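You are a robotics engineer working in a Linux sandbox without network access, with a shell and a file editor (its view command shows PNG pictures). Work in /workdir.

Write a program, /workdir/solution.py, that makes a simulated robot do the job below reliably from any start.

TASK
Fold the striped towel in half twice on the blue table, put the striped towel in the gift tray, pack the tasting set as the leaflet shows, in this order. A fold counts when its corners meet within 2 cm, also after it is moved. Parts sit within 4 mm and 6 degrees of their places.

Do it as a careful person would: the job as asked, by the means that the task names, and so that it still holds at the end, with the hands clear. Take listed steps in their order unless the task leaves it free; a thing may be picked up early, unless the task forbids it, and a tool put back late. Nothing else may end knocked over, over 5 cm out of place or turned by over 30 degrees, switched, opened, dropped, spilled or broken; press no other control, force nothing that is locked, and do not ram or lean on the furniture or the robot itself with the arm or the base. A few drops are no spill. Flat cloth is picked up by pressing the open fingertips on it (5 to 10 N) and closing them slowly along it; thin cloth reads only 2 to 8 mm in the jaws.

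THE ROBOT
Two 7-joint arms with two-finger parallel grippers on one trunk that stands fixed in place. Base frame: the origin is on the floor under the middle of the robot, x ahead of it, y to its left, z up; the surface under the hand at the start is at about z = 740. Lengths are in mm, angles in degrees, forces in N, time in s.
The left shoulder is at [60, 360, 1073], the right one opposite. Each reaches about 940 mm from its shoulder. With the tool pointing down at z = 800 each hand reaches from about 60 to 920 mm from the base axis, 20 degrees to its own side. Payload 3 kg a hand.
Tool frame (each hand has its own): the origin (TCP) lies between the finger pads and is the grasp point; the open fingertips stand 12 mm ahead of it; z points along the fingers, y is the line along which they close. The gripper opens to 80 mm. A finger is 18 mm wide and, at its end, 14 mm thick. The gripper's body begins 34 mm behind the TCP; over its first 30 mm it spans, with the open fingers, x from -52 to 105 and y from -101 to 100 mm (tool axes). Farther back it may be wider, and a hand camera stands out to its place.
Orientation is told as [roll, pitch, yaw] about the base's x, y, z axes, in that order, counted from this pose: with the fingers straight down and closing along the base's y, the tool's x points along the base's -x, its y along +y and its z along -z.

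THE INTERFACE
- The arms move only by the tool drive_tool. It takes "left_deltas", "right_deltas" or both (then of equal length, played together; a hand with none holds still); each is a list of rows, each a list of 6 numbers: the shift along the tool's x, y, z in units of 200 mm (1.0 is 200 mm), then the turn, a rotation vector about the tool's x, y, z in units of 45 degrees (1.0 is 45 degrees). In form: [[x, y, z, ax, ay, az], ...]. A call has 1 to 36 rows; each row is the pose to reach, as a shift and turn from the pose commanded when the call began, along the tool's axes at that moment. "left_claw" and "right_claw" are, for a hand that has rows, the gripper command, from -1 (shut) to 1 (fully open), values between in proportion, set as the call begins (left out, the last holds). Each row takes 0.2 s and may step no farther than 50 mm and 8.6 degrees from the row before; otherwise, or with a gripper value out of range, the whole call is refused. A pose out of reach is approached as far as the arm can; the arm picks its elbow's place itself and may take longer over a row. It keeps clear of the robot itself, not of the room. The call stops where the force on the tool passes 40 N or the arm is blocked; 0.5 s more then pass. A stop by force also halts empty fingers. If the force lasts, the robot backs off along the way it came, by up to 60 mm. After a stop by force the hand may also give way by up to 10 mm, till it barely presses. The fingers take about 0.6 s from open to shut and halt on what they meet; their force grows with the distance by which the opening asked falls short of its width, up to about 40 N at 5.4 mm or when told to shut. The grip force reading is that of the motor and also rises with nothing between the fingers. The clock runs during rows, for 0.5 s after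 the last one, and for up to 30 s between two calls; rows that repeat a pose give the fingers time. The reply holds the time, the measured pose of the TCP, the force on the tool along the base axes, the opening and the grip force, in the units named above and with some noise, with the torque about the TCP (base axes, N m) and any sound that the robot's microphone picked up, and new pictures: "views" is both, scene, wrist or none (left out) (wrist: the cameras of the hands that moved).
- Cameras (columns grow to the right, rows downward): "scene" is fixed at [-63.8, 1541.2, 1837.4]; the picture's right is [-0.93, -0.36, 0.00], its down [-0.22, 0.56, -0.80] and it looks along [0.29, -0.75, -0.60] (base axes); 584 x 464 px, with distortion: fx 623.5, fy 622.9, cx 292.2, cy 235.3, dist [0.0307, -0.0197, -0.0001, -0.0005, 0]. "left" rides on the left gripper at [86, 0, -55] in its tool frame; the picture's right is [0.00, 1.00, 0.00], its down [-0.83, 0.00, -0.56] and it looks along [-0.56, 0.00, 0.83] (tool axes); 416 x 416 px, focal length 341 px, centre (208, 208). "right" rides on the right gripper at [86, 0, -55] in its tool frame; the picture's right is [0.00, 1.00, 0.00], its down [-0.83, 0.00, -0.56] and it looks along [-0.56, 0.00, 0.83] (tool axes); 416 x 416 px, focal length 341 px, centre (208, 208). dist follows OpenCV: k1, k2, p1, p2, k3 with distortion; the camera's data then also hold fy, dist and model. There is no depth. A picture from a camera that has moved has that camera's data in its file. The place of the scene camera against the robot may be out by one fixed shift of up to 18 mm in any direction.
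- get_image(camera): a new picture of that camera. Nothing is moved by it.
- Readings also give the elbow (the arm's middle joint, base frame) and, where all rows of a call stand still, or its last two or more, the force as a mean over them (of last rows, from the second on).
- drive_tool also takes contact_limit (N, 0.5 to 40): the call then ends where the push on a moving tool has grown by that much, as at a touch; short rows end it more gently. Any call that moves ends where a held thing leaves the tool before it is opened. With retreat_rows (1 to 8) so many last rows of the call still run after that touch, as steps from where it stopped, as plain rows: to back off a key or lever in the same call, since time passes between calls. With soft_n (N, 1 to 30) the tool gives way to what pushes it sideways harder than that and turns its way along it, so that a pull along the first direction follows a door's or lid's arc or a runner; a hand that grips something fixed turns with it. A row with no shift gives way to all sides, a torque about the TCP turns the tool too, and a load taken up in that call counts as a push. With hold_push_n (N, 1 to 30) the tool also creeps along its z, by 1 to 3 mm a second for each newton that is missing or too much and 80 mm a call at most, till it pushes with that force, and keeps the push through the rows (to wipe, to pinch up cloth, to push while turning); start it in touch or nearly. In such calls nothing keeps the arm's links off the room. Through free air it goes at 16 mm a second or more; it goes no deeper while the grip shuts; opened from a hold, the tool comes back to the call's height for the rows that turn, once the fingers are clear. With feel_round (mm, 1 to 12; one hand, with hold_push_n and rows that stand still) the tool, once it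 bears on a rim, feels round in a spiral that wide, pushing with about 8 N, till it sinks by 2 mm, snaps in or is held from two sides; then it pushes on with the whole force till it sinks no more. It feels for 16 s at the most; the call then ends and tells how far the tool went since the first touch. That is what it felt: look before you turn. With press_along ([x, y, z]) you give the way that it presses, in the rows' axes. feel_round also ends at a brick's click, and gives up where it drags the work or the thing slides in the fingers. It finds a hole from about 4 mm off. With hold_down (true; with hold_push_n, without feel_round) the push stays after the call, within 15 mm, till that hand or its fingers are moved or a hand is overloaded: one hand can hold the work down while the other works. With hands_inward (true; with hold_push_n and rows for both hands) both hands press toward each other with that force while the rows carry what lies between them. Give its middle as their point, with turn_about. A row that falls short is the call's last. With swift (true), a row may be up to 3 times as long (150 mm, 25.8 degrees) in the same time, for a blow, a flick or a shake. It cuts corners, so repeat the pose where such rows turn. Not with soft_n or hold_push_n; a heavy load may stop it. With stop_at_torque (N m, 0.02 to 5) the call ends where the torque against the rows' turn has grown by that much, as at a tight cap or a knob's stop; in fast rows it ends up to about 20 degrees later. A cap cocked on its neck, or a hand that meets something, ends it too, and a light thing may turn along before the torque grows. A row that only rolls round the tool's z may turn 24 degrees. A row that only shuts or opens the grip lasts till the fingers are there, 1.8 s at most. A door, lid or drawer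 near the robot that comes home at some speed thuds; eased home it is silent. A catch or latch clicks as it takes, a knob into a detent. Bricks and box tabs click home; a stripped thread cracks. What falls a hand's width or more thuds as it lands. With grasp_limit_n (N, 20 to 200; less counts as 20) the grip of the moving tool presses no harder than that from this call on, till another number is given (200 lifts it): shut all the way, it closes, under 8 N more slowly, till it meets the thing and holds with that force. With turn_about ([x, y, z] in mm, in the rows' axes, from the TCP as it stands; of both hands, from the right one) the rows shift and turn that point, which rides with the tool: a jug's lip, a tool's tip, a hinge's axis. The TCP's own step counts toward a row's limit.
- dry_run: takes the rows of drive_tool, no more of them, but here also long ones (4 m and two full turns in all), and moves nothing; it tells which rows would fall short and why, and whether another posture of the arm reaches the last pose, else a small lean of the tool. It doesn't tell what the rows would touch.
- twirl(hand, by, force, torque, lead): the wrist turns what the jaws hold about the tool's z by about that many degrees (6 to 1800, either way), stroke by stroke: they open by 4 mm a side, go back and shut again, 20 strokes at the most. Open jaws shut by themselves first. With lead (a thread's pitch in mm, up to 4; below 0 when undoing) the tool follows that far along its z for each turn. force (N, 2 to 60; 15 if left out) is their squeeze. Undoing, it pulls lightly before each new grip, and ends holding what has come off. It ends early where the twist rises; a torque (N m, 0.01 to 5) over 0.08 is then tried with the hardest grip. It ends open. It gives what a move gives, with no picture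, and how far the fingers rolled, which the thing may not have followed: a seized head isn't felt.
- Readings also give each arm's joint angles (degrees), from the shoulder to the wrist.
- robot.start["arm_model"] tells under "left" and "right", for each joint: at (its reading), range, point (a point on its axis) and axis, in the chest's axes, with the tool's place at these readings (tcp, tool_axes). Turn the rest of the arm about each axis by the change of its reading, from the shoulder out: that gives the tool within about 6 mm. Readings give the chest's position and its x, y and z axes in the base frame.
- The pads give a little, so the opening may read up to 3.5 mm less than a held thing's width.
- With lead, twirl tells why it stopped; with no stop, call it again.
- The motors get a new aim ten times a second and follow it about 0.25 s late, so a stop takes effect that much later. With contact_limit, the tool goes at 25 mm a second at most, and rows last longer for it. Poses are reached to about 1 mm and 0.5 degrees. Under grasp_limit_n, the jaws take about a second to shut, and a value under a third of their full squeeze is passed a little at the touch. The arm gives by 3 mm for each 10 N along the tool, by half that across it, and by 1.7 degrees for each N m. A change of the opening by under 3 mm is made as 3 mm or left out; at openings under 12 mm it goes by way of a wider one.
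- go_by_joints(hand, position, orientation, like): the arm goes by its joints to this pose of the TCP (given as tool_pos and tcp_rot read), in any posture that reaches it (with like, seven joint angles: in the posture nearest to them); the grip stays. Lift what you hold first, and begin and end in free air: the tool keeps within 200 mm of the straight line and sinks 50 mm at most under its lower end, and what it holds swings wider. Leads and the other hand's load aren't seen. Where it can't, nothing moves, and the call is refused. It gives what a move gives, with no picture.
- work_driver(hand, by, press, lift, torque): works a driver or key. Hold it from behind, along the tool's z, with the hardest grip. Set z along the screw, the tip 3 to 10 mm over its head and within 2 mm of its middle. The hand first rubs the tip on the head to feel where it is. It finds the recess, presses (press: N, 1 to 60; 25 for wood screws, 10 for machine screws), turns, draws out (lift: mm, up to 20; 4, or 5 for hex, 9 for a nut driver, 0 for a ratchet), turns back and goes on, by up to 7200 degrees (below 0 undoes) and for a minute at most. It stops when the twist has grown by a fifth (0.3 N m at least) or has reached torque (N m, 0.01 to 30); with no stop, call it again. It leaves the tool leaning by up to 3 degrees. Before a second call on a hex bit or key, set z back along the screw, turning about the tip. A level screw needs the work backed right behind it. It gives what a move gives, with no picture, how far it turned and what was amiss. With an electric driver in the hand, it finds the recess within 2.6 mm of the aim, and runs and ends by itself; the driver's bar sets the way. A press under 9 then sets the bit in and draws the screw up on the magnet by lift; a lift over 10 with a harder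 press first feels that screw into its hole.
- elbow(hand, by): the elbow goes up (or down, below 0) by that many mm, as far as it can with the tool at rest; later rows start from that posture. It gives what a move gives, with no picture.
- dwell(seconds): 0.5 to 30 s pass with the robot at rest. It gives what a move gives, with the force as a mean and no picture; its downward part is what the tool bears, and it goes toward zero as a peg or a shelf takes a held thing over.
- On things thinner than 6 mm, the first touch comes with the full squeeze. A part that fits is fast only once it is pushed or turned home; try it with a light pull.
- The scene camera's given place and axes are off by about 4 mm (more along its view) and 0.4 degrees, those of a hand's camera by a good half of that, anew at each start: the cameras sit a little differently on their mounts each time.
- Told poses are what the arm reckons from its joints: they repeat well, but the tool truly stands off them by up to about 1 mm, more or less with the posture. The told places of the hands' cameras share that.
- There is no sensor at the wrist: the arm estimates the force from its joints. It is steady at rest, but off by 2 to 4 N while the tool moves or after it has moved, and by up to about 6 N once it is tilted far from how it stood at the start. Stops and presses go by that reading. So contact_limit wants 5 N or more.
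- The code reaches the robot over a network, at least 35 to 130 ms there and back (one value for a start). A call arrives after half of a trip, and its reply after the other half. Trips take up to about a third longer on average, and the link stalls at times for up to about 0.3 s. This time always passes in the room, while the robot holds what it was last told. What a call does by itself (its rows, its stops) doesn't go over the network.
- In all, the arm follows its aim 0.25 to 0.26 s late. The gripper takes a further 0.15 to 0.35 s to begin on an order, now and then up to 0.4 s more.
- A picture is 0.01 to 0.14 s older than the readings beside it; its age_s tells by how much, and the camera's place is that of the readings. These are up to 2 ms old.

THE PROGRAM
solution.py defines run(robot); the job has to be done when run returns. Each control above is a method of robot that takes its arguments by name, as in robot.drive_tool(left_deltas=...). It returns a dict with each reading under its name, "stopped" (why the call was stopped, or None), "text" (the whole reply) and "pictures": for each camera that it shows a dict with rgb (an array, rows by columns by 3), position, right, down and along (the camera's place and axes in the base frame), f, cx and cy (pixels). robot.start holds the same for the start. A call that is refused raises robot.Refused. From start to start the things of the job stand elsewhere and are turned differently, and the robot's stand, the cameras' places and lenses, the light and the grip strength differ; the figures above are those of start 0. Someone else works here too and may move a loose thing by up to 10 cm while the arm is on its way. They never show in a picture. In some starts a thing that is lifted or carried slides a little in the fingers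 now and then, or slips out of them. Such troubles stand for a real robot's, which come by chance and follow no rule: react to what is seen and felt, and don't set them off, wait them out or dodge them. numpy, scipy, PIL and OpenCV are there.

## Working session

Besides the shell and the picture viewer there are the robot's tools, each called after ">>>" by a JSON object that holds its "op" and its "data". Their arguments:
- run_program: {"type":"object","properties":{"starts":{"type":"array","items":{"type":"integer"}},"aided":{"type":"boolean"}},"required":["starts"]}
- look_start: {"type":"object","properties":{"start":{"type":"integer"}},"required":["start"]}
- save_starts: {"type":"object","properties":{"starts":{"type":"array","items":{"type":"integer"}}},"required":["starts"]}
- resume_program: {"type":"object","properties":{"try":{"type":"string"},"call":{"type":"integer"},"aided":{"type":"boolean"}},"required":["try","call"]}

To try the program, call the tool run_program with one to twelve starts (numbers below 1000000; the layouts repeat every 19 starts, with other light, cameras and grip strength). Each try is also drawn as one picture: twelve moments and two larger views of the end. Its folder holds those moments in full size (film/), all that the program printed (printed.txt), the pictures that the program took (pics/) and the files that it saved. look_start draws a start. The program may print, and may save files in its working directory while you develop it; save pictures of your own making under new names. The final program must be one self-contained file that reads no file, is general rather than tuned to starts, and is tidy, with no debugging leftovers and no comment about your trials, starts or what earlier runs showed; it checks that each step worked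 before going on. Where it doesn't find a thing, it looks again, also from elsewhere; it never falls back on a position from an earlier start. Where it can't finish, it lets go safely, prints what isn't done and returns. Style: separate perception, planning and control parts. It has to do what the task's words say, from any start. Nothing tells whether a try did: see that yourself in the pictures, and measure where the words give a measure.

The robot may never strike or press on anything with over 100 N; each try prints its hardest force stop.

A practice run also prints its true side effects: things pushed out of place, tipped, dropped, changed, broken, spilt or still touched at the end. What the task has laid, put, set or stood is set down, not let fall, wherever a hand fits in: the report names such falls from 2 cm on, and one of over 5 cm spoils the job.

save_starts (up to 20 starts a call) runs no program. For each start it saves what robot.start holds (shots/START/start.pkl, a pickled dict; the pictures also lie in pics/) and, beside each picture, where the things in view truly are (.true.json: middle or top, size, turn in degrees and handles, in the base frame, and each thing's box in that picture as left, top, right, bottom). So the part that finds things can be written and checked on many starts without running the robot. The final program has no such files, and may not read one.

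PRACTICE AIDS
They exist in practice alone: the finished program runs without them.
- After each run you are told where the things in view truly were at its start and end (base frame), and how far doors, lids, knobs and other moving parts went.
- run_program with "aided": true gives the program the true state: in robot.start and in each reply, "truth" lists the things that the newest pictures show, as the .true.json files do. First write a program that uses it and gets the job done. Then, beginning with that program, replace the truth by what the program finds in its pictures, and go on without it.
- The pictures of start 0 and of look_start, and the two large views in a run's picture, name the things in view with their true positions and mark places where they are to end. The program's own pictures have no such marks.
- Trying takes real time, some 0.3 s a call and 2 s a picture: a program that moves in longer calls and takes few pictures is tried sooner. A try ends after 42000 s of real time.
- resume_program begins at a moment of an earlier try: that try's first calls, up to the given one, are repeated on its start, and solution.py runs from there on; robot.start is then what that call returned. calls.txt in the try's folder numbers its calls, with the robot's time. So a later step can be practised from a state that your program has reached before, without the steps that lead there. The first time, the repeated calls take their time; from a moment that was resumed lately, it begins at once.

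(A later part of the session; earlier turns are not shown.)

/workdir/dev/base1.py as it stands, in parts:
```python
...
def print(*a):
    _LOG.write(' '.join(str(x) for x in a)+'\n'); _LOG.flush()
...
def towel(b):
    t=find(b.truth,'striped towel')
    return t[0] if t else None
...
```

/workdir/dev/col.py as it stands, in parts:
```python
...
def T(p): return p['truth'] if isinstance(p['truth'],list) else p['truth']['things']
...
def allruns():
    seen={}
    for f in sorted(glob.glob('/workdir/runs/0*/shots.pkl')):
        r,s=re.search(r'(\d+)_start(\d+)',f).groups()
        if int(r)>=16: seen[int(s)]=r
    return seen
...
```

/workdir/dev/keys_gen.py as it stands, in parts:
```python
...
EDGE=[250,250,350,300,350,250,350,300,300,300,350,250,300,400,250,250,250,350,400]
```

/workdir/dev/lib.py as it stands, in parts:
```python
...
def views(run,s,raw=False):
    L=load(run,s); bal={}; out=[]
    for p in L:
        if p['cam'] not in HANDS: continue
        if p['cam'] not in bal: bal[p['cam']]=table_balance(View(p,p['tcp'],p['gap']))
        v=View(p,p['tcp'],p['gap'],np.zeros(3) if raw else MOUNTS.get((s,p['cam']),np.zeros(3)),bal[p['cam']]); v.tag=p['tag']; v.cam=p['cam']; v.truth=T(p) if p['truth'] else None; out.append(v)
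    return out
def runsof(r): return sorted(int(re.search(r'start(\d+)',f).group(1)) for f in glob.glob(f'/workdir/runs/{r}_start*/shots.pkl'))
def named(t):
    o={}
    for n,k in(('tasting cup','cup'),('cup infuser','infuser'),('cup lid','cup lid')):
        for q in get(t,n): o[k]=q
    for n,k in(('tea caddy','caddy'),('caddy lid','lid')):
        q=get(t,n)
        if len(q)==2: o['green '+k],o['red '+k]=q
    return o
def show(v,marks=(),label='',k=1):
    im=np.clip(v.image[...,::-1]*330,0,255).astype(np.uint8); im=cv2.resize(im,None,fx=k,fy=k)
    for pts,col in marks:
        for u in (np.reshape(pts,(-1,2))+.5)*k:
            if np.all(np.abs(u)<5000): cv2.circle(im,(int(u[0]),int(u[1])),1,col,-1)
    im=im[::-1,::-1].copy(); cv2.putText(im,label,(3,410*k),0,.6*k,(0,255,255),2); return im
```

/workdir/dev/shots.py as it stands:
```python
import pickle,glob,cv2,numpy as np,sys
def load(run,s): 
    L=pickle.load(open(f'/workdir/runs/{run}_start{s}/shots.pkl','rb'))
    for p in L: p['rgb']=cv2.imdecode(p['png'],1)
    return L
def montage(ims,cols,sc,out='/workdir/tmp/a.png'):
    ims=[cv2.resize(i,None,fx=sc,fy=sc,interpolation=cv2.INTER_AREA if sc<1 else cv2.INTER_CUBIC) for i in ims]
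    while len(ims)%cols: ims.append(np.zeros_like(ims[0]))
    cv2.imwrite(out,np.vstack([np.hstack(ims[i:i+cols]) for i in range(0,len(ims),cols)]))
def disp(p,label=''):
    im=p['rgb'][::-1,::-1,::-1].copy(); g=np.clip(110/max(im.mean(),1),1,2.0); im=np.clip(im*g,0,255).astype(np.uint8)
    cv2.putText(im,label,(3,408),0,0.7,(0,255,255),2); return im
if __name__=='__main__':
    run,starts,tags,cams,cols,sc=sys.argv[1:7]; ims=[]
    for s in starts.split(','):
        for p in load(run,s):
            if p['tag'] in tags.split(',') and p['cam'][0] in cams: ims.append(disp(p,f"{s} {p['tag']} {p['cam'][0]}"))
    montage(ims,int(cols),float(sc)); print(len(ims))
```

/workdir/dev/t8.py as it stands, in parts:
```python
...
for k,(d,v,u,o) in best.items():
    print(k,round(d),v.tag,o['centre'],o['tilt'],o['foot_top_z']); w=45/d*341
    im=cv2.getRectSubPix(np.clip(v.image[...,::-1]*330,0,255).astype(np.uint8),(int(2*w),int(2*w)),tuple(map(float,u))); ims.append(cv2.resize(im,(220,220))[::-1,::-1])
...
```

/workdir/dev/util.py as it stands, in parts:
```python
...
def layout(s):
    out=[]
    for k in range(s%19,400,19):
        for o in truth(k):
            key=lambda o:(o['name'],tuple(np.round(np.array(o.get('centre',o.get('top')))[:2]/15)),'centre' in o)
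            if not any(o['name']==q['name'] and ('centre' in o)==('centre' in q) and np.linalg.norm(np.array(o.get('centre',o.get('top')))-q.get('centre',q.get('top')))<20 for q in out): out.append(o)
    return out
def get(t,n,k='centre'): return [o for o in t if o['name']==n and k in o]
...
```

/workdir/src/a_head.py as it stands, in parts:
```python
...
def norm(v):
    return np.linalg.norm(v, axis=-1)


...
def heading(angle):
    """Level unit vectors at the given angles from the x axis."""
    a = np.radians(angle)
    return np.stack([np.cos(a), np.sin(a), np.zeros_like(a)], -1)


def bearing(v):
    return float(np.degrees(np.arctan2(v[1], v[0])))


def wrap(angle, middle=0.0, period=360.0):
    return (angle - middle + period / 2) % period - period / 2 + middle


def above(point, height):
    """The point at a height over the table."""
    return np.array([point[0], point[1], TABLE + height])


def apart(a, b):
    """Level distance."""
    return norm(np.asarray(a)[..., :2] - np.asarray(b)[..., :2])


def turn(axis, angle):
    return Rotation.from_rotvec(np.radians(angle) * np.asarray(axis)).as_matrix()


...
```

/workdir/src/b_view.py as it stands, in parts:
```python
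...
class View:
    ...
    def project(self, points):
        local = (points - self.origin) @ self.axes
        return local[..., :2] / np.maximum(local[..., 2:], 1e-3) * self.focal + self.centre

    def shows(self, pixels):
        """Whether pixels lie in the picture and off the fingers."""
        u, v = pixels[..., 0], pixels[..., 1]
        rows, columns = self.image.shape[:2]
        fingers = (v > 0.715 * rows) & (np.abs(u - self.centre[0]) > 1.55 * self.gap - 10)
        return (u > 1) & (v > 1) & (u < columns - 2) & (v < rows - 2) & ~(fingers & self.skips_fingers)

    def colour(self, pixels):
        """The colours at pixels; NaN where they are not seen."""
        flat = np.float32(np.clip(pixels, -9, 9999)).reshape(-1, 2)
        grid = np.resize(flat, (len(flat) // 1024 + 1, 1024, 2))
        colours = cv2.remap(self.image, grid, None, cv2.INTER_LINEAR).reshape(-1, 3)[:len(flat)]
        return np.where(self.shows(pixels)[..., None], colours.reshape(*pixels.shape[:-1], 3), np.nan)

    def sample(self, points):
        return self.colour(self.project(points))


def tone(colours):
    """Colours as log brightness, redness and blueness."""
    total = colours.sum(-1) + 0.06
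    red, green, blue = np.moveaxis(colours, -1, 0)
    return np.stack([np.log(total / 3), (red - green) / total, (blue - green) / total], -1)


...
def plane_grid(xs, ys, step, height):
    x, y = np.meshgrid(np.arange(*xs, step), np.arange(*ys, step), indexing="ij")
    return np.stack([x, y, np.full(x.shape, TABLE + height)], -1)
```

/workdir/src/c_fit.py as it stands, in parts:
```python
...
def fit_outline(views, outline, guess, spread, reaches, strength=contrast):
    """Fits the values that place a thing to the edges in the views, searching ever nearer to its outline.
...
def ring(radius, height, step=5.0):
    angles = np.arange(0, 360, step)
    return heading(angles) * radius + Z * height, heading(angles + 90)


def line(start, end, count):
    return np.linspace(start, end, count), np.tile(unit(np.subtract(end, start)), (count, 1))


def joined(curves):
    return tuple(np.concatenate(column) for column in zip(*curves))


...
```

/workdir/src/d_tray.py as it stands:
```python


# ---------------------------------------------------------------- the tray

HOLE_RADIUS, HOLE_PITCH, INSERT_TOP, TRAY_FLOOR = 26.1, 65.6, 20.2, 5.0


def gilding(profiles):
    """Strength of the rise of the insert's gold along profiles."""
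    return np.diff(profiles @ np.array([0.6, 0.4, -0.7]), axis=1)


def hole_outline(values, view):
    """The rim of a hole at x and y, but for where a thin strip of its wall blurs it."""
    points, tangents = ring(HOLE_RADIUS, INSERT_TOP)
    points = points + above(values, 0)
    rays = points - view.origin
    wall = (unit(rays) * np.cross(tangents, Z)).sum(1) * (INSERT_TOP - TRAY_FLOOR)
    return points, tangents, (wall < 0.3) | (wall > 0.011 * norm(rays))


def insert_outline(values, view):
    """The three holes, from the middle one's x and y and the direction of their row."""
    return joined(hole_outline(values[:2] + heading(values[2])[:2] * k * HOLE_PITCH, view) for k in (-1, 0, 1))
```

View /workdir/tmp/a.png

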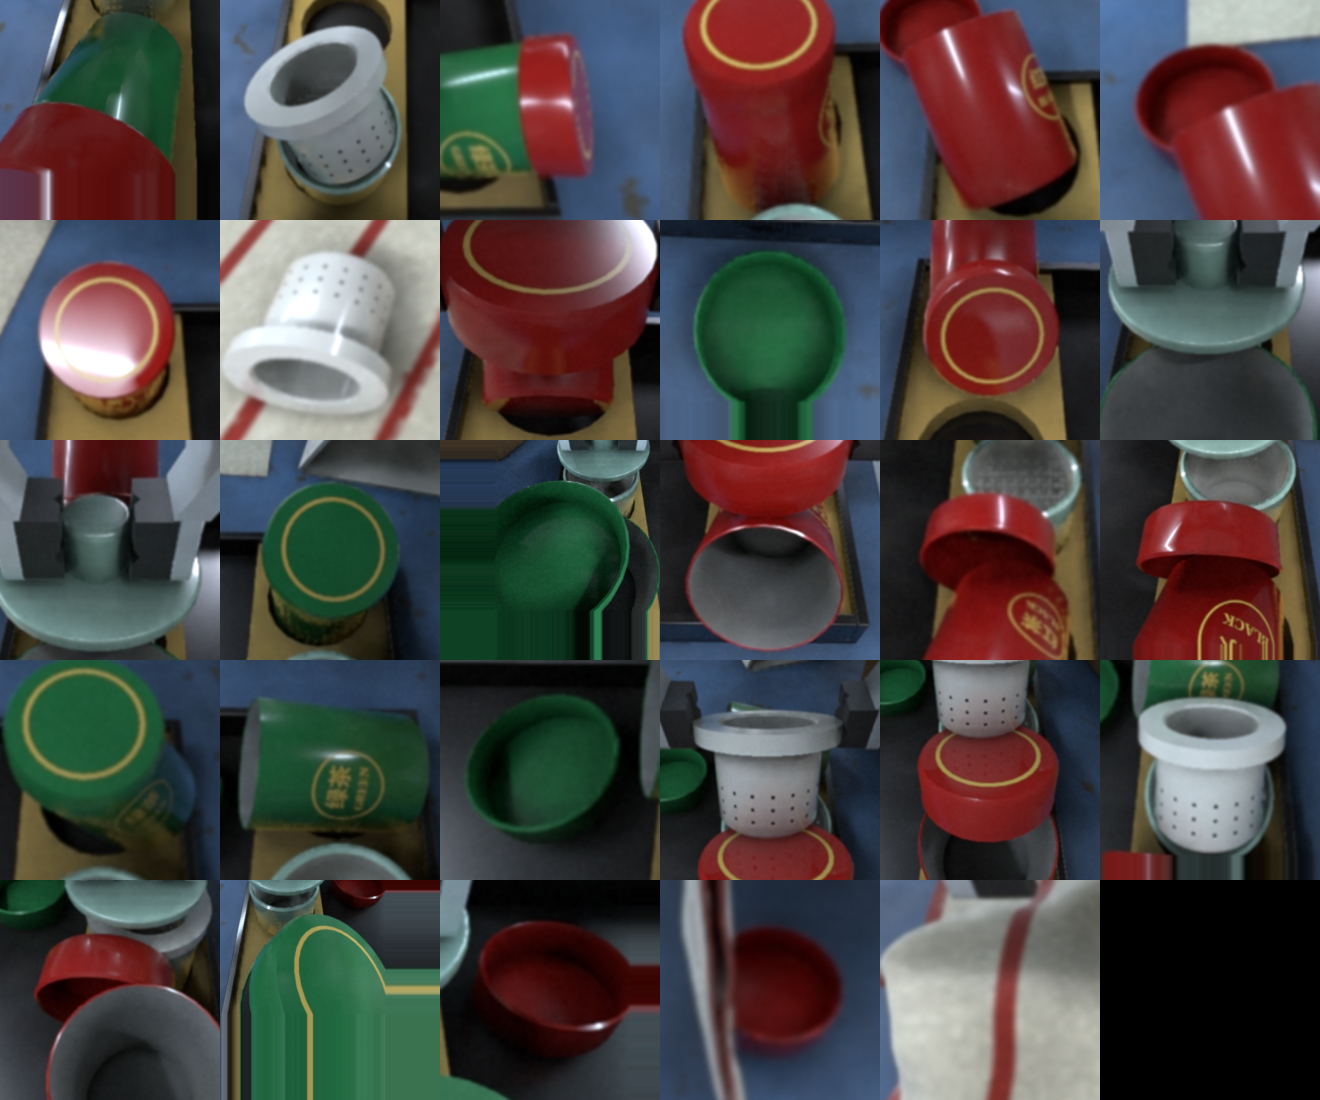

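```bash
cd /workdir; git init -q . 2>/dev/null; rm -rf .git; mv src/d_tray.py src/e_tray.py
cat > src/d_table.py <<'E'


# ---------------------------------------------------------------- the table and the towel

Table = namedtuple("Table", "edge right left")
CELL, MAP_CORNER = 3.0, np.array([150.0, -840.0])
MAP = plane_grid((MAP_CORNER[0], 1150), (MAP_CORNER[1], 840), CELL, 0)
TOWEL_DEPTH, TOWEL_WIDTH = 297.0, 395.0


def overhead(views, height=0.0):
    """The tones of a level plane, seen from above, in each view."""
    return np.stack([tone(view.sample(MAP + Z * height)) for view in views])


def blueness(tones):
    return tones[..., 2] - tones[..., 1]


def usually(test, tones):
    """Where a test holds in at least half of the views that see the place."""
    return 2 * test.sum(0) >= np.maximum(np.isfinite(tones[..., 0]).sum(0), 1)


def morph(mask, operation, size):
    width = 2 * int(size / CELL / 2) + 1
    kernel = cv2.getStructuringElement(cv2.MORPH_ELLIPSE, (width, width))
    return cv2.morphologyEx(np.uint8(mask), operation, kernel) > 0


def patches(mask):
    count, labels = cv2.connectedComponents(np.uint8(mask))
    return [labels == label for label in range(1, count)]


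def rectangle(mask):
    """The corners of the smallest rectangle round a patch: near left, near right, far right, far left."""
    corners = cv2.boxPoints(cv2.minAreaRect(np.float32(MAP[mask][:, :2]))).astype(float)
    return np.array(sorted(corners, key=lambda corner: wrap(bearing(corner - corners.mean(0)), 270)))


def sides(corners):
    """Mean depth and width of a quadrangle."""
    lengths = norm(corners - np.roll(corners, -1, 0))
    return lengths[1::2].mean(), lengths[::2].mean()


def onto_table(profiles):
    """Strength of the change to the table's blue along profiles."""
    return np.diff((profiles[..., 2] - profiles[..., 0]).clip(-0.03, 0.25), axis=1)


def bare_table(views):
    """Where some view sees the table's own top."""
    return morph((blueness(overhead(views)) > 0.135).any(0), cv2.MORPH_CLOSE, 15)


def find_table(views):
    top = max(patches(morph(bare_table(views), cv2.MORPH_OPEN, 15)), key=np.sum, default=None)
    if top is None or top.sum() * CELL ** 2 < 1e5:
        return None
    first = np.argmax(top.sum(1) * CELL > 300)
    ys = MAP[0, top[first + 4:first + 100].sum(0) * CELL > 45, 1]
    return measure_edge(views, Table(MAP[first, 0, 0], ys.min(), ys.max()))


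def measure_edge(views, table):
    """The table with its near edge measured anew."""
    def outline(values, _):
        return *line(above((values[0], table.right), 0), above((values[0], table.left), 0), 120), np.full(120, True)

    return table._replace(edge=fit_outline(views, outline, [table.edge], [5.0], (6, 3), onto_table).values[0])


def on_table(table, points, margin=0.0):
    x, y = points[..., 0], points[..., 1]
    return (x > table.edge + margin) & (y > table.right + margin) & (y < table.left - margin)


def cloth_patch(views, table, height):
    """The striped white patch on the table."""
    tones = overhead(views, height)
    white = usually((tones[..., 0] > -1.15) & (np.abs(blueness(tones) + 0.02) < 0.085), tones) & on_table(table, MAP)
    red = usually((tones[..., 1] > 0.09) & (tones[..., 2] > -0.07), tones) & on_table(table, MAP)
    stripes = red & morph(white, cv2.MORPH_CLOSE, 20)
    sheets = patches(morph(morph(white | stripes, cv2.MORPH_CLOSE, 9), cv2.MORPH_OPEN, 66))
    sheet = max(sheets, key=lambda patch: (patch & stripes).sum(), default=None)
    if sheet is None or (sheet & stripes).sum() * CELL ** 2 < 400:
        return None
    return morph(sheet, cv2.MORPH_DILATE, 15) & (white | red)


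def find_cloth(views, table, height):
    """The corners of the towel, open or folded, as far as it lies on the table."""
    def outline(values, _):
        corners = [above(corner, height) for corner in values.reshape(4, 2)]
        points, tangents = joined(line(0.95 * a + 0.05 * b, 0.05 * a + 0.95 * b, 30)
                                  for a, b in zip(corners, corners[1:] + corners[:1]))
        return points, tangents, np.full(len(points), True)

    patch = cloth_patch(views, table, height)
    if patch is None:
        return None
    return fit_outline(views, outline, rectangle(patch).ravel(), [10.0] * 8, (12, 6, 3), onto_table).values.reshape(4, 2)
E
cat >> src/e_tray.py <<'E'


def find_tray(views):
    tones = overhead(views, INSERT_TOP)
    gold = usually((tones[..., 2] < -0.09) & (tones[..., 1] < -0.62 * tones[..., 2]), tones)
    found = []
    for patch in patches(morph(gold, cv2.MORPH_CLOSE, 60)):
        corners = rectangle(patch)
        depth, width = sides(corners)
        if 170 < max(depth, width) < 230 and 50 < min(depth, width) < 100:
            row = bearing(corners[0] - corners[1 if width > depth else 3])
            found.append(fit_outline(views, insert_outline, [*corners.mean(0), row], [10, 10, 5], (8, 4, 2), gilding))
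    best = max(found, key=lambda fit: fit.support, default=None)
    if best is None or best.support < 0.5:
        return None
    trays = [Tray(best.values[:2], best.values[2] + about) for about in (0, 180)]
    return min(trays, key=lambda tray: np.nanmean(blueness(tones)[:, tray.covers(MAP, -20)] > 0.135))
E
python - <<'E'
s=open('/workdir/src/e_tray.py').read()
s=s.replace('''

def gilding''','''

class Tray(namedtuple("Tray", "middle row")):
    """The gift tray, by its middle hole and the direction of the row of holes.

    Seen from above with the holes at the top, the row runs from left to right.
    """

    def hole(self, index):
        return self.middle + heading(self.row)[:2] * index * HOLE_PITCH

    def compartment(self):
        """The middle of the part that takes the towel."""
        return self.middle + heading(self.row - 90)[:2] * 160

    def outside(self, points, centre, halves):
        local = (points[..., :2] - centre) @ turn(Z, self.row)[:2, :2]
        return (np.abs(local) - halves).max(-1)

    def covers(self, points, margin):
        return self.outside(points, self.middle + heading(self.row - 90)[:2] * 126, (104, 165)) < margin

    def contains(self, points, margin):
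        return self.outside(points, self.compartment(), (99, 126)) < margin


def gilding''')
s=s.replace("hole_outline(values[:2] + heading(values[2])[:2] * k * HOLE_PITCH, view) for k in (-1, 0, 1)","hole_outline(Tray(values[:2], values[2]).hole(index), view) for index in (-1, 0, 1)")
open('/workdir/src/e_tray.py','w').write(s)
E
cat > dev/t9.py <<'E'
exec(open('/workdir/dev/lib.py').read())
from keys_gen import EDGE
import time,warnings
for s,r in allruns().items():
    A=views(r,s); V=[v for v in A if v.tag=='survey']; t0=time.time()
    tb=find_table(V); c=find_cloth(V,tb,2); tr=find_tray(V); t=get(layout(s),'gift tray')[0]
    tc=np.array(get(V[0].truth,'striped towel')[0]['own_corners'])[:,:2]
    print(s,'%.1f'%(tb.edge-EDGE[s%19]),round(tb.left-tb.right),c is not None and (c-tc).round().astype(int).ravel(),tr and ((tr.middle-t['centre'][:2]-heading(t['yaw']+90)[:2]*126).round(1),round(wrap(tr.row-t['yaw']),1)),round(time.time()-t0,1))
E
python dev/t9.py
```

```text
0 -8.9 1203 [ 1 -2 -3 -2 -1 -5  3 -1] (array([-0.1, -5.2]), np.float64(0.5)) 0.3
1 -9.9 1110 [-2 -8 -4  2 -3 -2 -2 -6] (array([-1.2, -0.5]), np.float64(0.0)) 0.3
11 -9.7 918 [-1 -1 -4  2  1  1  0  1] (array([-0.8, -0.7]), np.float64(0.4)) 0.3
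13 -8.7 1131 [-3 -4 -6  1 -3  2 -1 -3] None 0.2
14 -8.6 1200 [ 0 -1 -2 -1  1  1  2 -1] (array([ 0.3, -3. ]), np.float64(-0.5)) 0.3
19 -7.8 1197 [ 0 -4 -3  2  0 -3  2 -4] (array([ 1.2, -3.9]), np.float64(0.6)) 0.2
2 -8.8 1200 [ 0 -1 -3  3  2 -3  3  1] (array([ 0.4, -0.9]), np.float64(-0.3)) 0.4
3 -8.8 1173 [-4 -2 -5  6  0  9  1  0] (array([-0.2,  3.8]), np.float64(0.0)) 0.3
38 -7.9 1197 [ 2 -2 -3  5 -1  1  3 -2] (array([ 1.3, -1.1]), np.float64(0.7)) 0.3
57 -6.4 1194 [-2 -2  0  2  3  5  2 -3] (array([2.7, 0.4]), np.float64(0.4)) 0.3
8 -12.3 1197 [-4  0 -6  4 -2  3 -3  1] (array([-3.1,  1.2]), np.float64(0.0)) 0.3
9 -10.5 1194 [ 0 -1 -3  6  1  1  2 -2] (array([-1. ,  0.6]), np.float64(-0.1)) 0.2
10 -12.1 1200 [-2  2 -5  6 -4  1  0  3] (array([-4.3,  2. ]), np.float64(0.1)) 0.2
18 -9.5 1200 [-1 -2 -3  3  1 -2  0 -1] (array([ 0.8, -2.5]), np.float64(0.3)) 0.2
27 -8.7 1197 [-2  0 -2  6  2  4 -1 -1] (array([-0.2,  3.7]), np.float64(-0.0)) 0.2
46 -4.8 1197 [ 1 -1  2  2  5  2  2  0] (array([4.5, 0.2]), np.float64(-0.0)) 0.2
12 -9.7 1194 [-3 -1 -1  6  1  3 -2 -2] (array([1.4, 3.3]), np.float64(-0.1)) 0.2
16 -8.4 1197 [-1 -2 -3  0 -1  3  4  0] (array([0.3, 0.9]), np.float64(0.5)) 0.3
5 -11.7 1200 [-3 -4 -7  2 -3  3  0  1] (array([-2.9,  0.5]), np.float64(0.1)) 0.3
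7 -9.2 1200 [ 1  2 -3  1  0  4  3  0] (array([0.3, 0.3]), np.float64(-0.4)) 0.3
```

```bash
cd /workdir; cat > dev/t10.py <<'E'
exec(open('/workdir/dev/lib.py').read())
from keys_gen import EDGE
ims=[]
for s in runsof('019'):
    A=views('019',s); tb=find_table([v for v in A if v.tag=='survey']); out=[]
    for tag,cams,h in(('towel','lr',2),('strip','lr',4),('pack','lr',8)):
        V=[v for v in A if v.tag==tag and v.cam[0] in cams]
        if not V: continue
        c=find_cloth(V,tb,h); tc=np.array(get(V[0].truth,'striped towel')[0]['own_corners'])[:,:2]
        if c is None: out.append(None); continue
        if tag=='towel': out.append(((c-tc)[[0,3]]+(c-tc)[[1,2]]).ravel()/2)
        if tag=='strip': out+=['%.1f'%(measure_edge(V,tb).edge-EDGE[s%19]),(c[3]-tc[2:].mean(0)).round(),np.round(sides(c))]
        if tag=='pack': out+=[(c[3]-tc.mean(0)).round(),(c[1]-tc.mean(0)).round(),np.round(sides(c))]
        if s in(0,10,8,14): ims+=[show(v,[(v.project(np.concatenate([np.linspace(above(a,h),above(b,h),30) for a,b in zip(c,np.roll(c,1,0))])),(0,255,0))],f'{s}{tag}') for v in V]
    print(s,*out)
montage(ims,6,.7)
E
python dev/t10.py
```

```text
0 [-1.71 -5.32  1.4   1.87] -9.3 [0. 4.] [278. 198.] [ 2. 11.] [-161. -183.] [147. 206.]
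2 [-1.47 -1.49  2.29  1.24] -9.3 [1. 3.] [282. 196.] [4. 6.] [-160. -189.] [149. 204.]
5 [-3.14 -0.65  1.    0.37]
7 [-1.41 -0.37  1.62  1.37] -9.5 [0. 3.] [281. 197.] [1. 1.] [-155. -193.] [147. 203.]
8 [-1.64  0.79  1.26  3.37] -10.4 [2. 6.] [282. 198.] [4. 9.] [-155. -194.] [147. 210.]
9 [-2.08  0.19  1.15  2.52] -10.3 [-0.  3.] [280. 197.] [1. 6.] [-148. -199.] [147. 205.]
10 [-3.26 -1.3   0.86  0.04] -10.1 [0. 5.] [283. 198.] [ 1. 11.] [-158. -190.] [147. 207.]
11 [-1.04 -3.45  1.15  3.88] -9.1 [-1.  5.] [278. 199.] [ 3. 11.] [-144. -199.] [151. 209.]
12 [-0.31  0.68  1.52  3.15] -8.7 [-0.  4.] [280. 197.] [1. 1.] [-152. -194.] [150. 203.]
14 [-1.06 -2.54  1.43 -0.64] -8.6 [-1.  3.] [279. 195.] [ 1. -3.] [-161. -187.] [147. 200.]
16 [-1.21 -0.94  1.77  2.37] -8.6 [1. 3.] [280. 199.] [3. 5.] [-156. -192.] [148. 204.]
18 [-1.83 -3.75  0.59  2.68] -9.3 [0. 2.] [279. 196.] [2. 5.] [-152. -194.] [148. 203.]
```

View /workdir/tmp/a.png

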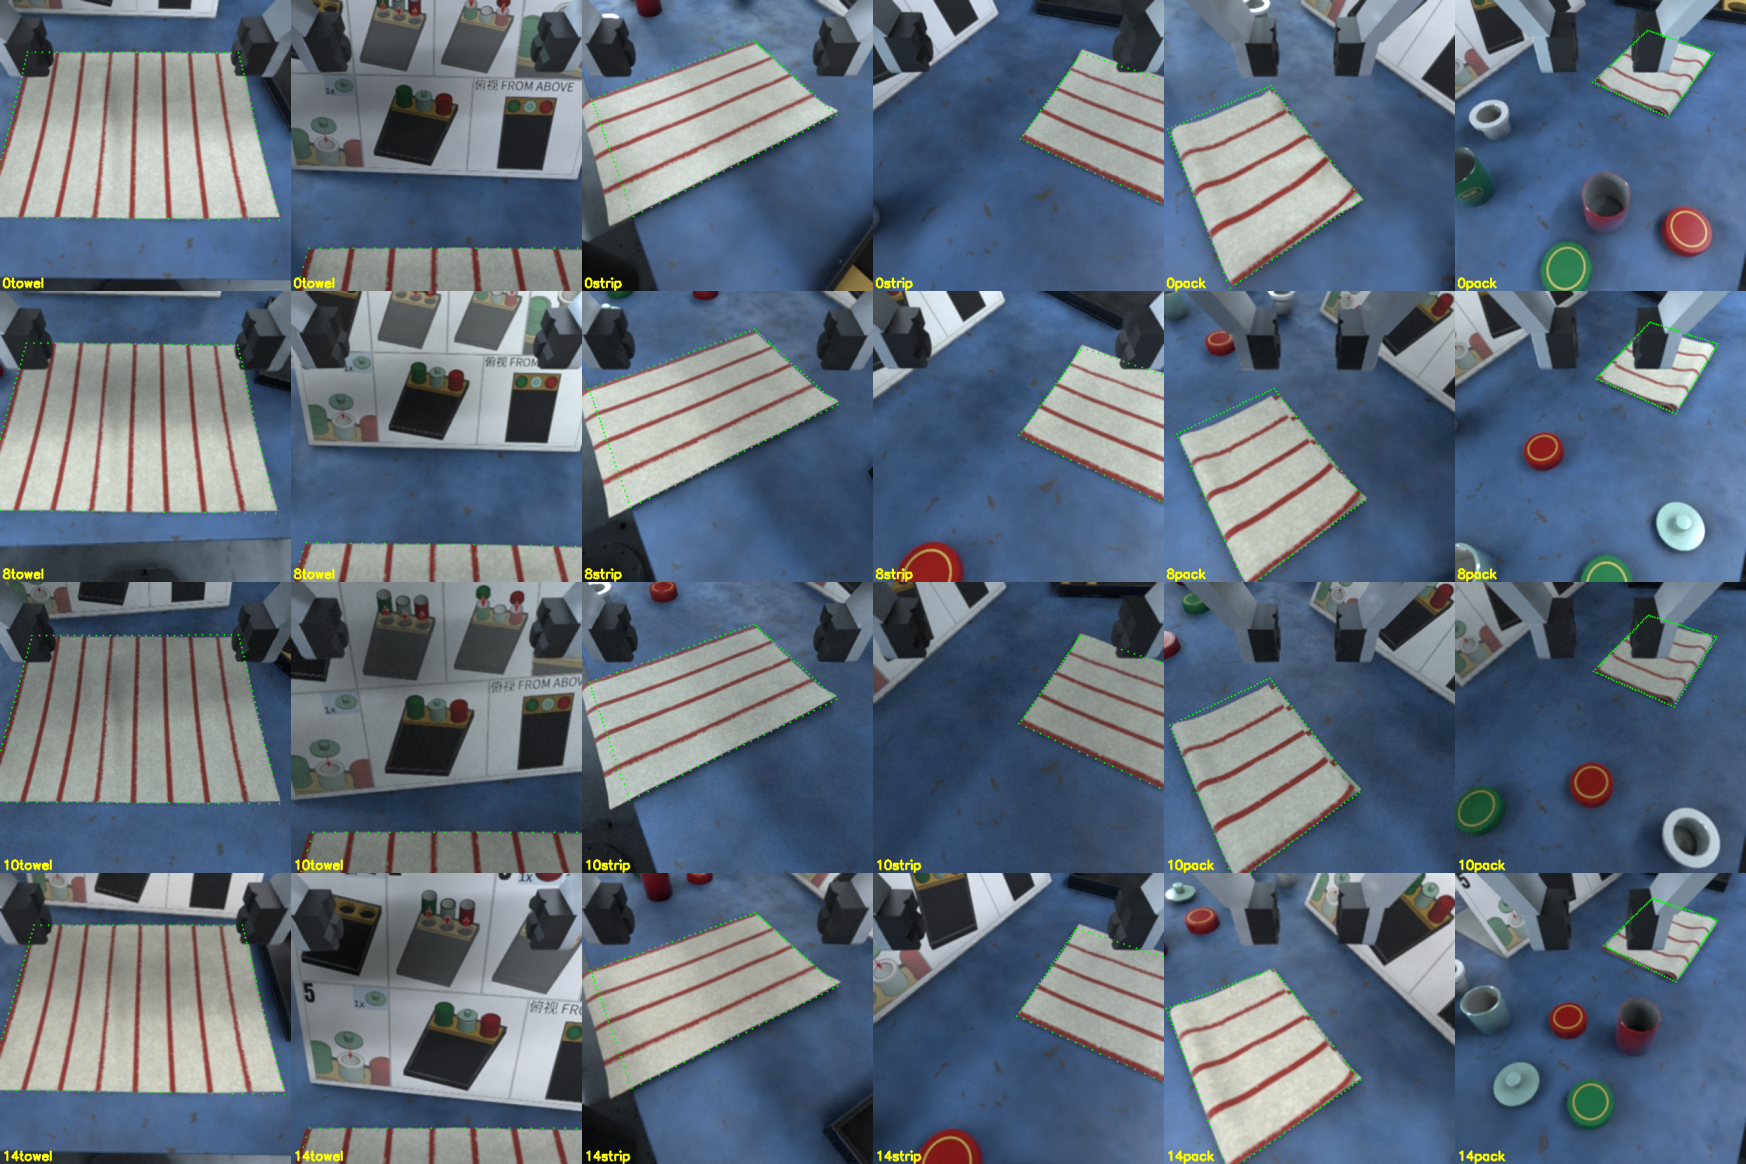

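```bash
cd /workdir; cat > src/f_parts.py <<'E'


# ---------------------------------------------------------------- the parts of the tasting set

# A part is a stack of round sections. Each end shows discs, as (radius, paint), one over the other.
Section = namedtuple("Section", "radius low high wall top bottom")
Kind = namedtuple("Kind", "sections")


def caddy(colour):
    return Kind([Section(25.0, 0, 64, colour + " wall", [(24.4, "tin")], [(25.0, colour)])])


def caddy_lid(colour):
    return Kind([Section(27.0, 0, 18, colour + " wall", [(27.0, colour), (19.7, "gold"), (18.0, colour)], [(27.0, colour)])])


KINDS = {
    "green caddy": caddy("green"),
    "red caddy": caddy("red"),
    "cup": Kind([Section(25.5, 0, 50, "china wall", [(25.5, "china"), (22.5, "grey")], [(25.5, "china")])]),
    "green lid": caddy_lid("green"),
    "red lid": caddy_lid("red"),
    "infuser": Kind([Section(19.5, 0, 34, "steel wall", [], [(19.5, "steel")]),
                     Section(27.0, 34, 40, "steel wall", [(27.0, "steel"), (17.5, "grey")], [(27.0, "steel")])]),
    "cup lid": Kind([Section(16.0, 0, 7, "china wall", [], [(16.0, "china")]),
                     Section(27.0, 7, 11, "china", [(27.0, "china")], [(27.0, "china")]),
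                     Section(8.25, 11, 25, "china", [(8.25, "china")], [])]),
}
PAINTS = {k:0 for k in ("table","green","red","green wall","red wall","gold","tin","grey","china","china wall","steel","steel wall")}


def painted(view, kind, foot, axes, corner, size, zoom):
    """A drawing of a part as the view would show it, by numbers of paints; -1 where it is not."""
    def circle(radius, height):
        return np.int32(((view.project(foot + ring(radius, height, 15)[0] @ axes.T) - corner) * zoom) * 16)

    drawing = np.full((size, size), -1, np.int16)
    number = list(PAINTS).index
    eye = (view.origin - foot) @ axes[:, 2]
    for section in sorted(kind.sections, key=lambda section: -abs((section.low + section.high) / 2 - eye)):
        hull = cv2.convexHull(np.vstack([circle(section.radius, section.low), circle(section.radius, section.high)]))
        cv2.fillConvexPoly(drawing, hull, number(section.wall), shift=4)
        if not section.low < eye < section.high:
            height, discs = (section.high, section.top) if eye > section.low else (section.low, section.bottom)
            for radius, paint in discs:
                cv2.fillConvexPoly(drawing, circle(radius, height), number(paint), shift=4)
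    return drawing
E
cat > dev/t11.py <<'E'
exec(open('/workdir/dev/lib.py').read())
C={k:[] for k in PAINTS}; ims=[]; names=list(PAINTS)
for s,r in allruns().items():
    A=views(r,s); P=named(layout(s)); P=named(A[0].truth)
    for v in A:
        if not(v.tag in('survey','pack') or v.tag.endswith('L_hover')): continue
        for k,o in named(v.truth).items():
            if o['tilt']>3 or o['foot_top_z'][0]>741: continue
            foot=above(o['centre'],0); c=foot+Z*o['size'][2]/2; d=(c-v.origin)@v.axes[:,2]; u=v.project(c)
            if d<110 or not v.shows(u): continue
            zoom=d/341; corner=u-50/zoom; D=painted(v,KINDS[k],foot,np.eye(3),corner,100,zoom)
            px=corner+np.stack(np.meshgrid(np.arange(100),np.arange(100)),-1)/zoom; col=v.colour(px); t=tone(col)
            for i,n in enumerate(names):
                m=(D==i) if i else (D<0)
                if n!='gold' : m=cv2.erode(np.uint8(m),np.ones((3,3)))>0
                q=t[m&np.isfinite(t[...,0])]
                if len(q): C[n].append(q[np.random.randint(len(q),size=min(len(q),60))])
            if v.tag.endswith('hover') and d<200 and s in(16,9):
                im=np.uint8(np.clip(np.nan_to_num(col)[...,::-1]*330,0,255)); im=cv2.resize(im,None,fx=2,fy=2); E=cv2.resize(D,None,fx=2,fy=2,interpolation=0); im[(E!=np.roll(E,1,0))|(E!=np.roll(E,1,1))]=(255,0,255); ims.append(im)
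for n,q in C.items():
    q=np.concatenate(q); print(n,len(q),np.percentile(q,[10,50,90],axis=0).T.ravel())
montage(ims[:16],8,1)
fig=np.full((700,1400,3),255,np.uint8); cols=[(255,0,0),(0,160,0),(0,0,255),(100,220,100),(150,100,255),(0,200,255),(0,0,0),(128,128,128),(255,255,0),(160,160,0),(255,0,255),(130,0,130)]
for (n,q),c in zip(C.items(),cols):
    q=np.concatenate(q); q=q[np.random.randint(len(q),size=500)]
    for b,r_,bl in q:
        cv2.circle(fig,(int(330+r_*700),int(250-bl*1100)),1,c,-1); cv2.circle(fig,(int(1000+(bl-r_)*1000),int(-b*280)),1,c,-1)
    cv2.putText(fig,n,(1270,30+20*names.index(n)),0,.55,c,2)
a=cv2.imread('tmp/a.png'); a=cv2.resize(a,(1400,a.shape[0]*1400//a.shape[1])); cv2.imwrite('tmp/a.png',np.vstack([a,fig]))
E
python dev/t11.py
```

```text
table 14580 [-1.48 -1.24 -1.09 -0.09 -0.08 -0.07  0.1   0.12  0.13]
green 2040 [-1.55 -1.44 -1.26 -0.32 -0.28 -0.15 -0.19 -0.17 -0.1 ]
red 1740 [-1.66 -1.46 -1.03  0.17  0.4   0.52 -0.08 -0.01  0.03]
green wall 2931 [-2.   -1.67 -1.41 -0.31 -0.21 -0.13 -0.13 -0.01  0.09]
red wall 2782 [-2.06 -1.67 -1.39  0.01  0.2   0.39  0.05  0.09  0.12]
gold 3780 [-1.32 -1.02 -0.8  -0.13 -0.01  0.22 -0.16 -0.13 -0.07]
tin 4020 [-2.27 -1.71 -1.33 -0.05 -0.03 -0.01  0.01  0.02  0.03]
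grey 4140 [-1.76 -1.31 -0.98 -0.03 -0.02 -0.02 -0.01  0.    0.01]
china 4357 [-1.01 -0.76 -0.59 -0.09 -0.08 -0.06 -0.01  0.    0.03]
china wall 2009 [-1.59 -1.31 -1.08 -0.11 -0.1  -0.09  0.03  0.08  0.12]
steel 2100 [-0.61 -0.4  -0.32 -0.03 -0.03 -0.02  0.01  0.02  0.02]
steel wall 1594 [-1.62 -1.25 -0.87 -0.08 -0.05 -0.03  0.03  0.06  0.11]
```

View /workdir/tmp/a.png

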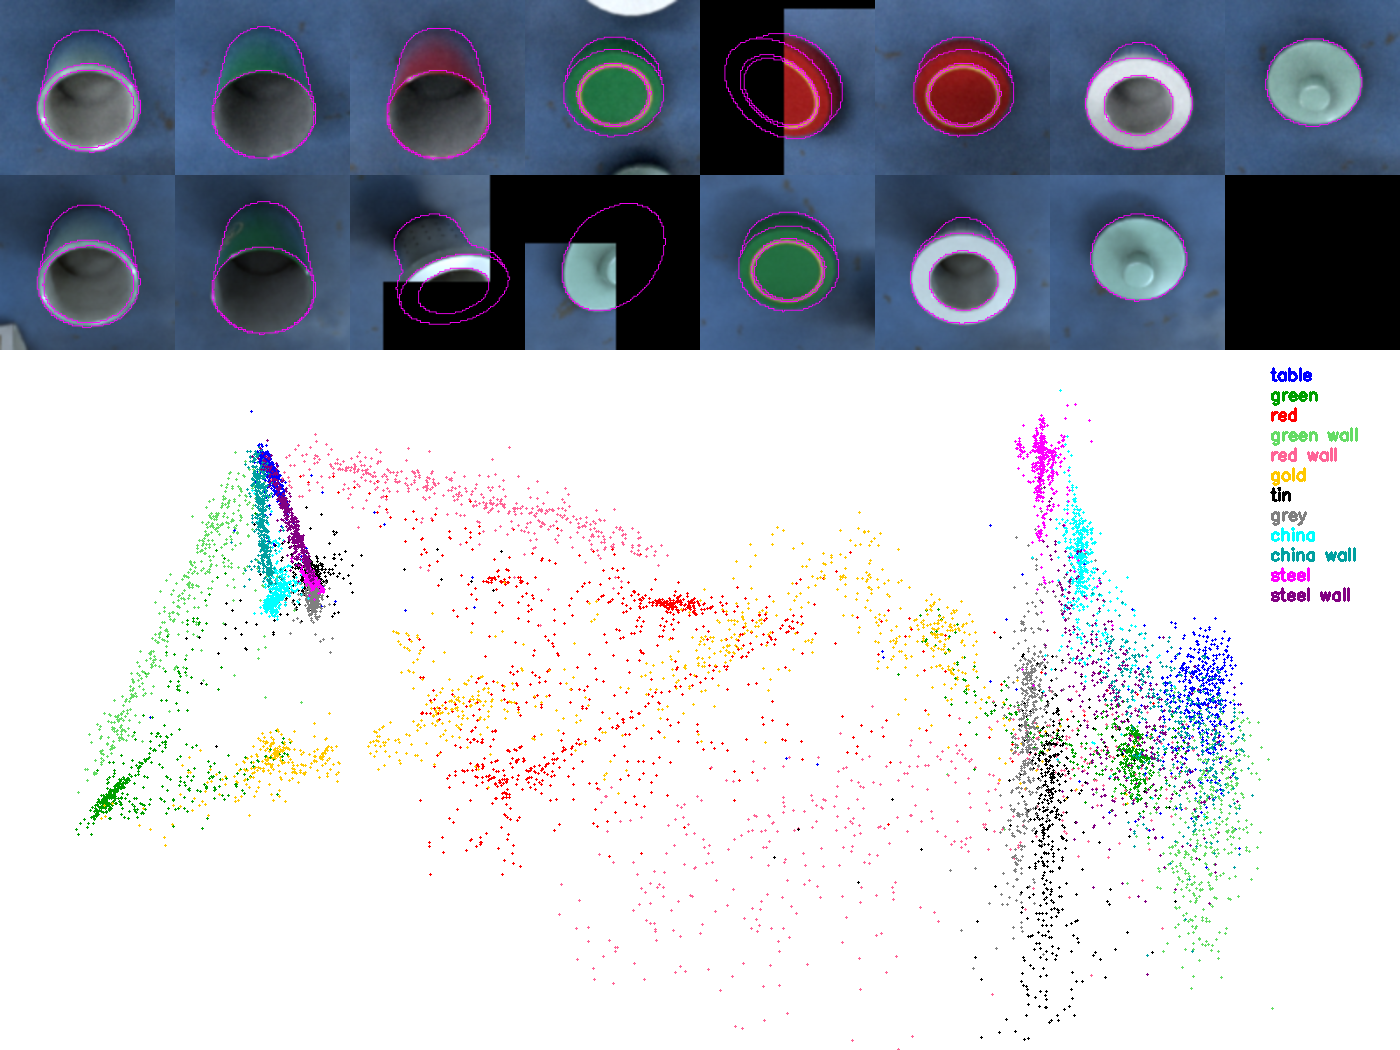

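```bash
cd /workdir; cat > src/f_parts.py <<'E'


# ---------------------------------------------------------------- the parts of the tasting set

# A part is a stack of round sections. Each end of one shows discs, as (radius, paint), one over the other.
# Rims are the sharp circles on top, as (radius, height, whether it gets brighter outward; 0 if either).
Section = namedtuple("Section", "radius low high wall top bottom")
Kind = namedtuple("Kind", "sections rims")
Part = namedtuple("Part", "name foot axes score")


def caddy(paint):
    return Kind([Section(25.0, 0, 64, paint + " wall", [(24.4, "tin")], [(25.0, paint)])], [(24.6, 64, 0)])


def caddy_lid(paint):
    face = [(27.0, paint), (19.7, "gold"), (18.0, paint)]
    return Kind([Section(27.0, 0, 18, paint + " wall", face, face[:1])], [(18.0, 18, 1), (19.7, 18, -1)])


KINDS = {
    "green caddy": caddy("green"),
    "red caddy": caddy("red"),
    "cup": Kind([Section(25.5, 0, 50, "china wall", [(25.5, "china"), (22.5, "grey")], [(25.5, "china")])],
                [(22.5, 50, 1), (25.5, 50, -1)]),
    "green lid": caddy_lid("green"),
    "red lid": caddy_lid("red"),
    "infuser": Kind([Section(19.5, 0, 34, "steel wall", [], [(19.5, "steel")]),
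                     Section(27.0, 34, 40, "steel wall", [(27.0, "steel"), (17.5, "grey")], [(27.0, "steel")])],
                    [(17.5, 40, 1), (27.0, 40, -1)]),
    "cup lid": Kind([Section(16.0, 0, 7, "china wall", [], [(16.0, "china")]),
                     Section(27.0, 7, 11, "china", [(27.0, "china")], [(27.0, "china")]),
                     Section(8.25, 11, 25, "china", [(8.25, "china")], [])], [(27.0, 10, -1)]),
}

# A paint's tint lies near a stretch of (redness, blueness), since walls mirror the table; then its brightness.
PAINTS = {
    "table": ((-0.070, 0.100), (-0.095, 0.135), 0.020, (-2.1, -0.8)),
    "green": ((-0.330, -0.190), (-0.130, -0.070), 0.040, (-2.2, -0.7)),
    "green wall": ((-0.330, -0.170), (-0.150, 0.060), 0.035, (-2.4, -1.1)),
    "red": ((0.560, 0.000), (0.120, 0.000), 0.050, (-2.2, -0.5)),
    "red wall": ((0.560, 0.000), (0.020, 0.110), 0.040, (-2.4, -1.1)),
    "gold": ((-0.150, -0.150), (0.250, -0.110), 0.045, (-1.25, -0.4)),
    "tin": ((-0.040, 0.020), (-0.015, 0.020), 0.020, (-2.7, -1.4)),
    "grey": ((-0.025, 0.005), (-0.020, -0.005), 0.016, (-1.9, -0.9)),
    "china": ((-0.085, -0.005), (-0.070, 0.025), 0.016, (-1.15, -0.4)),
    "china wall": ((-0.085, 0.000), (-0.105, 0.100), 0.016, (-1.7, -0.6)),
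    "steel": ((-0.030, 0.020), (-0.020, 0.005), 0.015, (-0.7, 0.0)),
    "steel wall": ((-0.025, 0.010), (-0.070, 0.090), 0.015, (-1.7, 0.0)),
}


def tallness(name):
    return KINDS[name].sections[-1].high


def centre(part):
    return part.foot + part.axes[:, 2] * tallness(part.name) / 2


def paint_likeness(view):
    """For each paint and pixel, how much more the pixel looks like that paint than like the table."""
    rows, columns = np.indices(view.image.shape[:2])
    tones = tone(view.colour(np.stack([columns, rows], -1)))
    maps = []
    for start, end, width, (dark, bright) in PAINTS.values():
        stretch, tint = np.float32(np.subtract(end, start)), tones[..., 1:] - np.float32(start)
        off = norm(tint - (tint @ stretch / (stretch @ stretch)).clip(0, 1)[..., None] * stretch) / width
        maps.append(np.exp(-0.5 * (off ** 2 + ((tones[..., 0] - tones[..., 0].clip(dark, bright)) / 0.2) ** 2)))
    return np.stack([maps[0]] + [likeness - 0.5 * maps[0] for likeness in maps[1:]])


def drawing(view, part, step):
    """Pixels, some mm apart, that a part and a band of table round it would cover, and their paints."""
    zoom = (centre(part) - view.origin) @ view.axes[:, 2] / view.focal / step
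    size = int(130 / step)
    corner = view.project(centre(part)) - size / 2 / zoom

    def circle(radius, height):
        pixels = view.project(part.foot + ring(radius, height, 20)[0] @ part.axes.T)
        return np.int32((pixels - corner) * zoom * 16)

    canvas = np.zeros((size, size), np.uint8)
    number = list(PAINTS).index
    eye = (view.origin - part.foot) @ part.axes[:, 2]
    for section in sorted(KINDS[part.name].sections, key=lambda each: -abs((each.low + each.high) / 2 - eye)):
        hull = cv2.convexHull(np.vstack([circle(section.radius, section.low), circle(section.radius, section.high)]))
        cv2.fillConvexPoly(canvas, hull, number(section.wall), shift=4)
        if not section.low < eye < section.high:
            height, discs = (section.high, section.top) if eye > section.low else (section.low, section.bottom)
            for radius, paint in discs:
                cv2.fillConvexPoly(canvas, circle(radius, height), number(paint), shift=4)
    rows, columns = np.nonzero(cv2.distanceTransform(np.uint8(canvas == 0), cv2.DIST_L2, 3) * step < 7.5)
    return corner + np.column_stack([columns, rows]) / zoom, canvas[rows, columns]


def best_match(views, likenesses, part, reach, step):
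    """The part moved to where, within reach, the views look most like it."""
    steps = np.arange(-reach, reach + 0.1, step)
    shifts = np.stack(np.meshgrid(steps, steps, [0.0]), -1).reshape(-1, 3)
    total, seen = np.zeros(len(shifts)), np.zeros(len(shifts))
    for view, likeness in zip(views, likenesses):
        moved = view.project(centre(part) + shifts)
        if (centre(part) - view.origin) @ view.axes[:, 2] < 90 or not view.shows(moved).any():
            continue
        pixels, paints = drawing(view, part, min(step, 3.5))
        weights = np.bincount(paints)[paints] ** -0.5
        u, v = np.int32(pixels + (moved - view.project(centre(part)))[:, None] + 0.5).clip(0, likeness.shape[1] - 1).T
        values = likeness[paints[:, None], v, u]
        total += weights @ np.nan_to_num(values) / weights.sum()
        seen += weights @ np.isfinite(values) / weights.sum()
    scores = total / np.maximum(seen, 0.85)
    return part._replace(foot=part.foot + shifts[np.argmax(scores)], score=scores.max())


def upright(name, place, height=0.0):
    return Part(name, above(place, height), np.eye(3), 0.0)


def recognise(views, guesses, reach):
    """The guesses that the views bear out, best first: each part once, and no two in one place."""
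    likenesses = [paint_likeness(view) for view in views]
    rough = sorted((best_match(views, likenesses, guess, reach, 5.0) for guess in guesses), key=lambda part: -part.score)
    fine = [best_match(views, likenesses, part, 4.5, 1.5) for part in rough[:60] if part.score > 0.3]
    parts = {}
    for part in sorted(fine, key=lambda part: -part.score):
        taken = any(apart(centre(part), centre(other)) < 38 for other in parts.values())
        if part.score > 0.45 and part.name not in parts and not taken:
            parts[part.name] = part
    return parts


def likely_places(views, table):
    """Places, 50 mm apart, near which something small stands out from the table."""
    standing_out = (usually(blueness(tones) < 0.15, tones) for tones in (overhead(views, h) for h in (15, 50)))
    things = np.any([morph(mask, cv2.MORPH_OPEN, 15) & ~morph(mask, cv2.MORPH_OPEN, 110) for mask in standing_out], 0)
    return np.unique(np.round(MAP[things & on_table(table, MAP)][:, :2] / 50), axis=0) * 50
E
cat > dev/t12.py <<'E'
exec(open('/workdir/dev/lib.py').read())
import time
for s,r in allruns().items():
    A=views(r,s); V=[v for v in A if v.tag=='survey']; t0=time.time(); tb=find_table(V); P=likely_places(V,tb); T_=named(V[0].truth)
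    F=recognise(V,[upright(n,p) for p in P for n in KINDS],25)
    print(s,len(P),round(time.time()-t0,1),*[('%.2f/%d'%(F[n].score,apart(F[n].foot,T_[n]['centre'])) if n in T_ else '%.2f/?'%F[n].score) if n in F else '--'+('' if n in T_ else '?') for n in KINDS])
E
python dev/t12.py
```

```text
0 144 1.6 0.70/0 0.69/0 0.73/1 0.70/0 0.68/1 0.83/2 0.84/1
1 118 1.4 0.69/4 0.75/5 0.71/6 0.70/5 0.71/4 0.81/6 0.85/5
11 97 1.1 0.73/3 0.75/2 0.73/2 0.71/3 0.66/2 0.83/3 0.83/2
13 102 1.2 0.71/3 0.77/2 -- 0.70/2 0.72/1 0.87/2 0.84/2
14 157 1.5 0.70/0 0.67/0 0.71/1 0.67/1 0.68/1 0.77/0 0.84/0
19 151 1.6 0.70/3 0.68/1 0.73/2 0.68/1 0.69/2 0.83/1 0.82/2
2 119 1.4 0.74/2 0.72/1 0.73/3 0.71/2 0.67/1 0.85/2 0.81/2
3 133 1.6 0.75/1 0.78/0 0.73/0 0.72/1 0.72/2 0.86/0 0.82/1
38 145 1.7 0.73/2 0.65/1 0.73/1 0.72/0 0.69/2 0.88/1 0.85/1
57 148 1.6 0.72/2 0.68/1 0.72/2 0.72/1 0.69/0 0.83/1 0.84/1
8 148 1.4 0.69/2 0.73/4 0.75/2 0.66/3 0.68/4 0.87/3 0.80/2
9 145 1.5 0.64/1 0.69/0 0.68/1 0.61/1 0.60/1 0.67/740 0.72/1
10 130 1.4 0.57/7 0.80/5 0.74/4 0.71/4 0.69/4 0.79/2 0.82/5
18 112 1.3 0.79/0 0.69/1 0.72/0 0.73/2 0.71/1 0.63/2 0.84/0
27 146 1.5 0.74/2 0.74/2 0.74/2 0.70/1 0.69/1 0.83/2 0.85/1
46 149 1.6 0.65/3 0.70/4 0.67/3 0.68/3 0.69/2 0.81/2 0.78/2
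12 151 1.5 0.70/0 0.74/0 0.74/1 0.65/2 0.68/1 0.82/0 0.83/1
16 152 1.5 0.66/1 0.60/1 0.73/2 0.64/0 0.68/1 0.70/1 0.77/1
5 162 1.7 0.73/1 0.68/3 0.71/2 0.67/3 0.59/2 0.82/2 0.82/1
7 140 1.3 0.75/3 0.70/2 0.68/3 0.67/3 0.68/3 0.83/2 0.81/3
```

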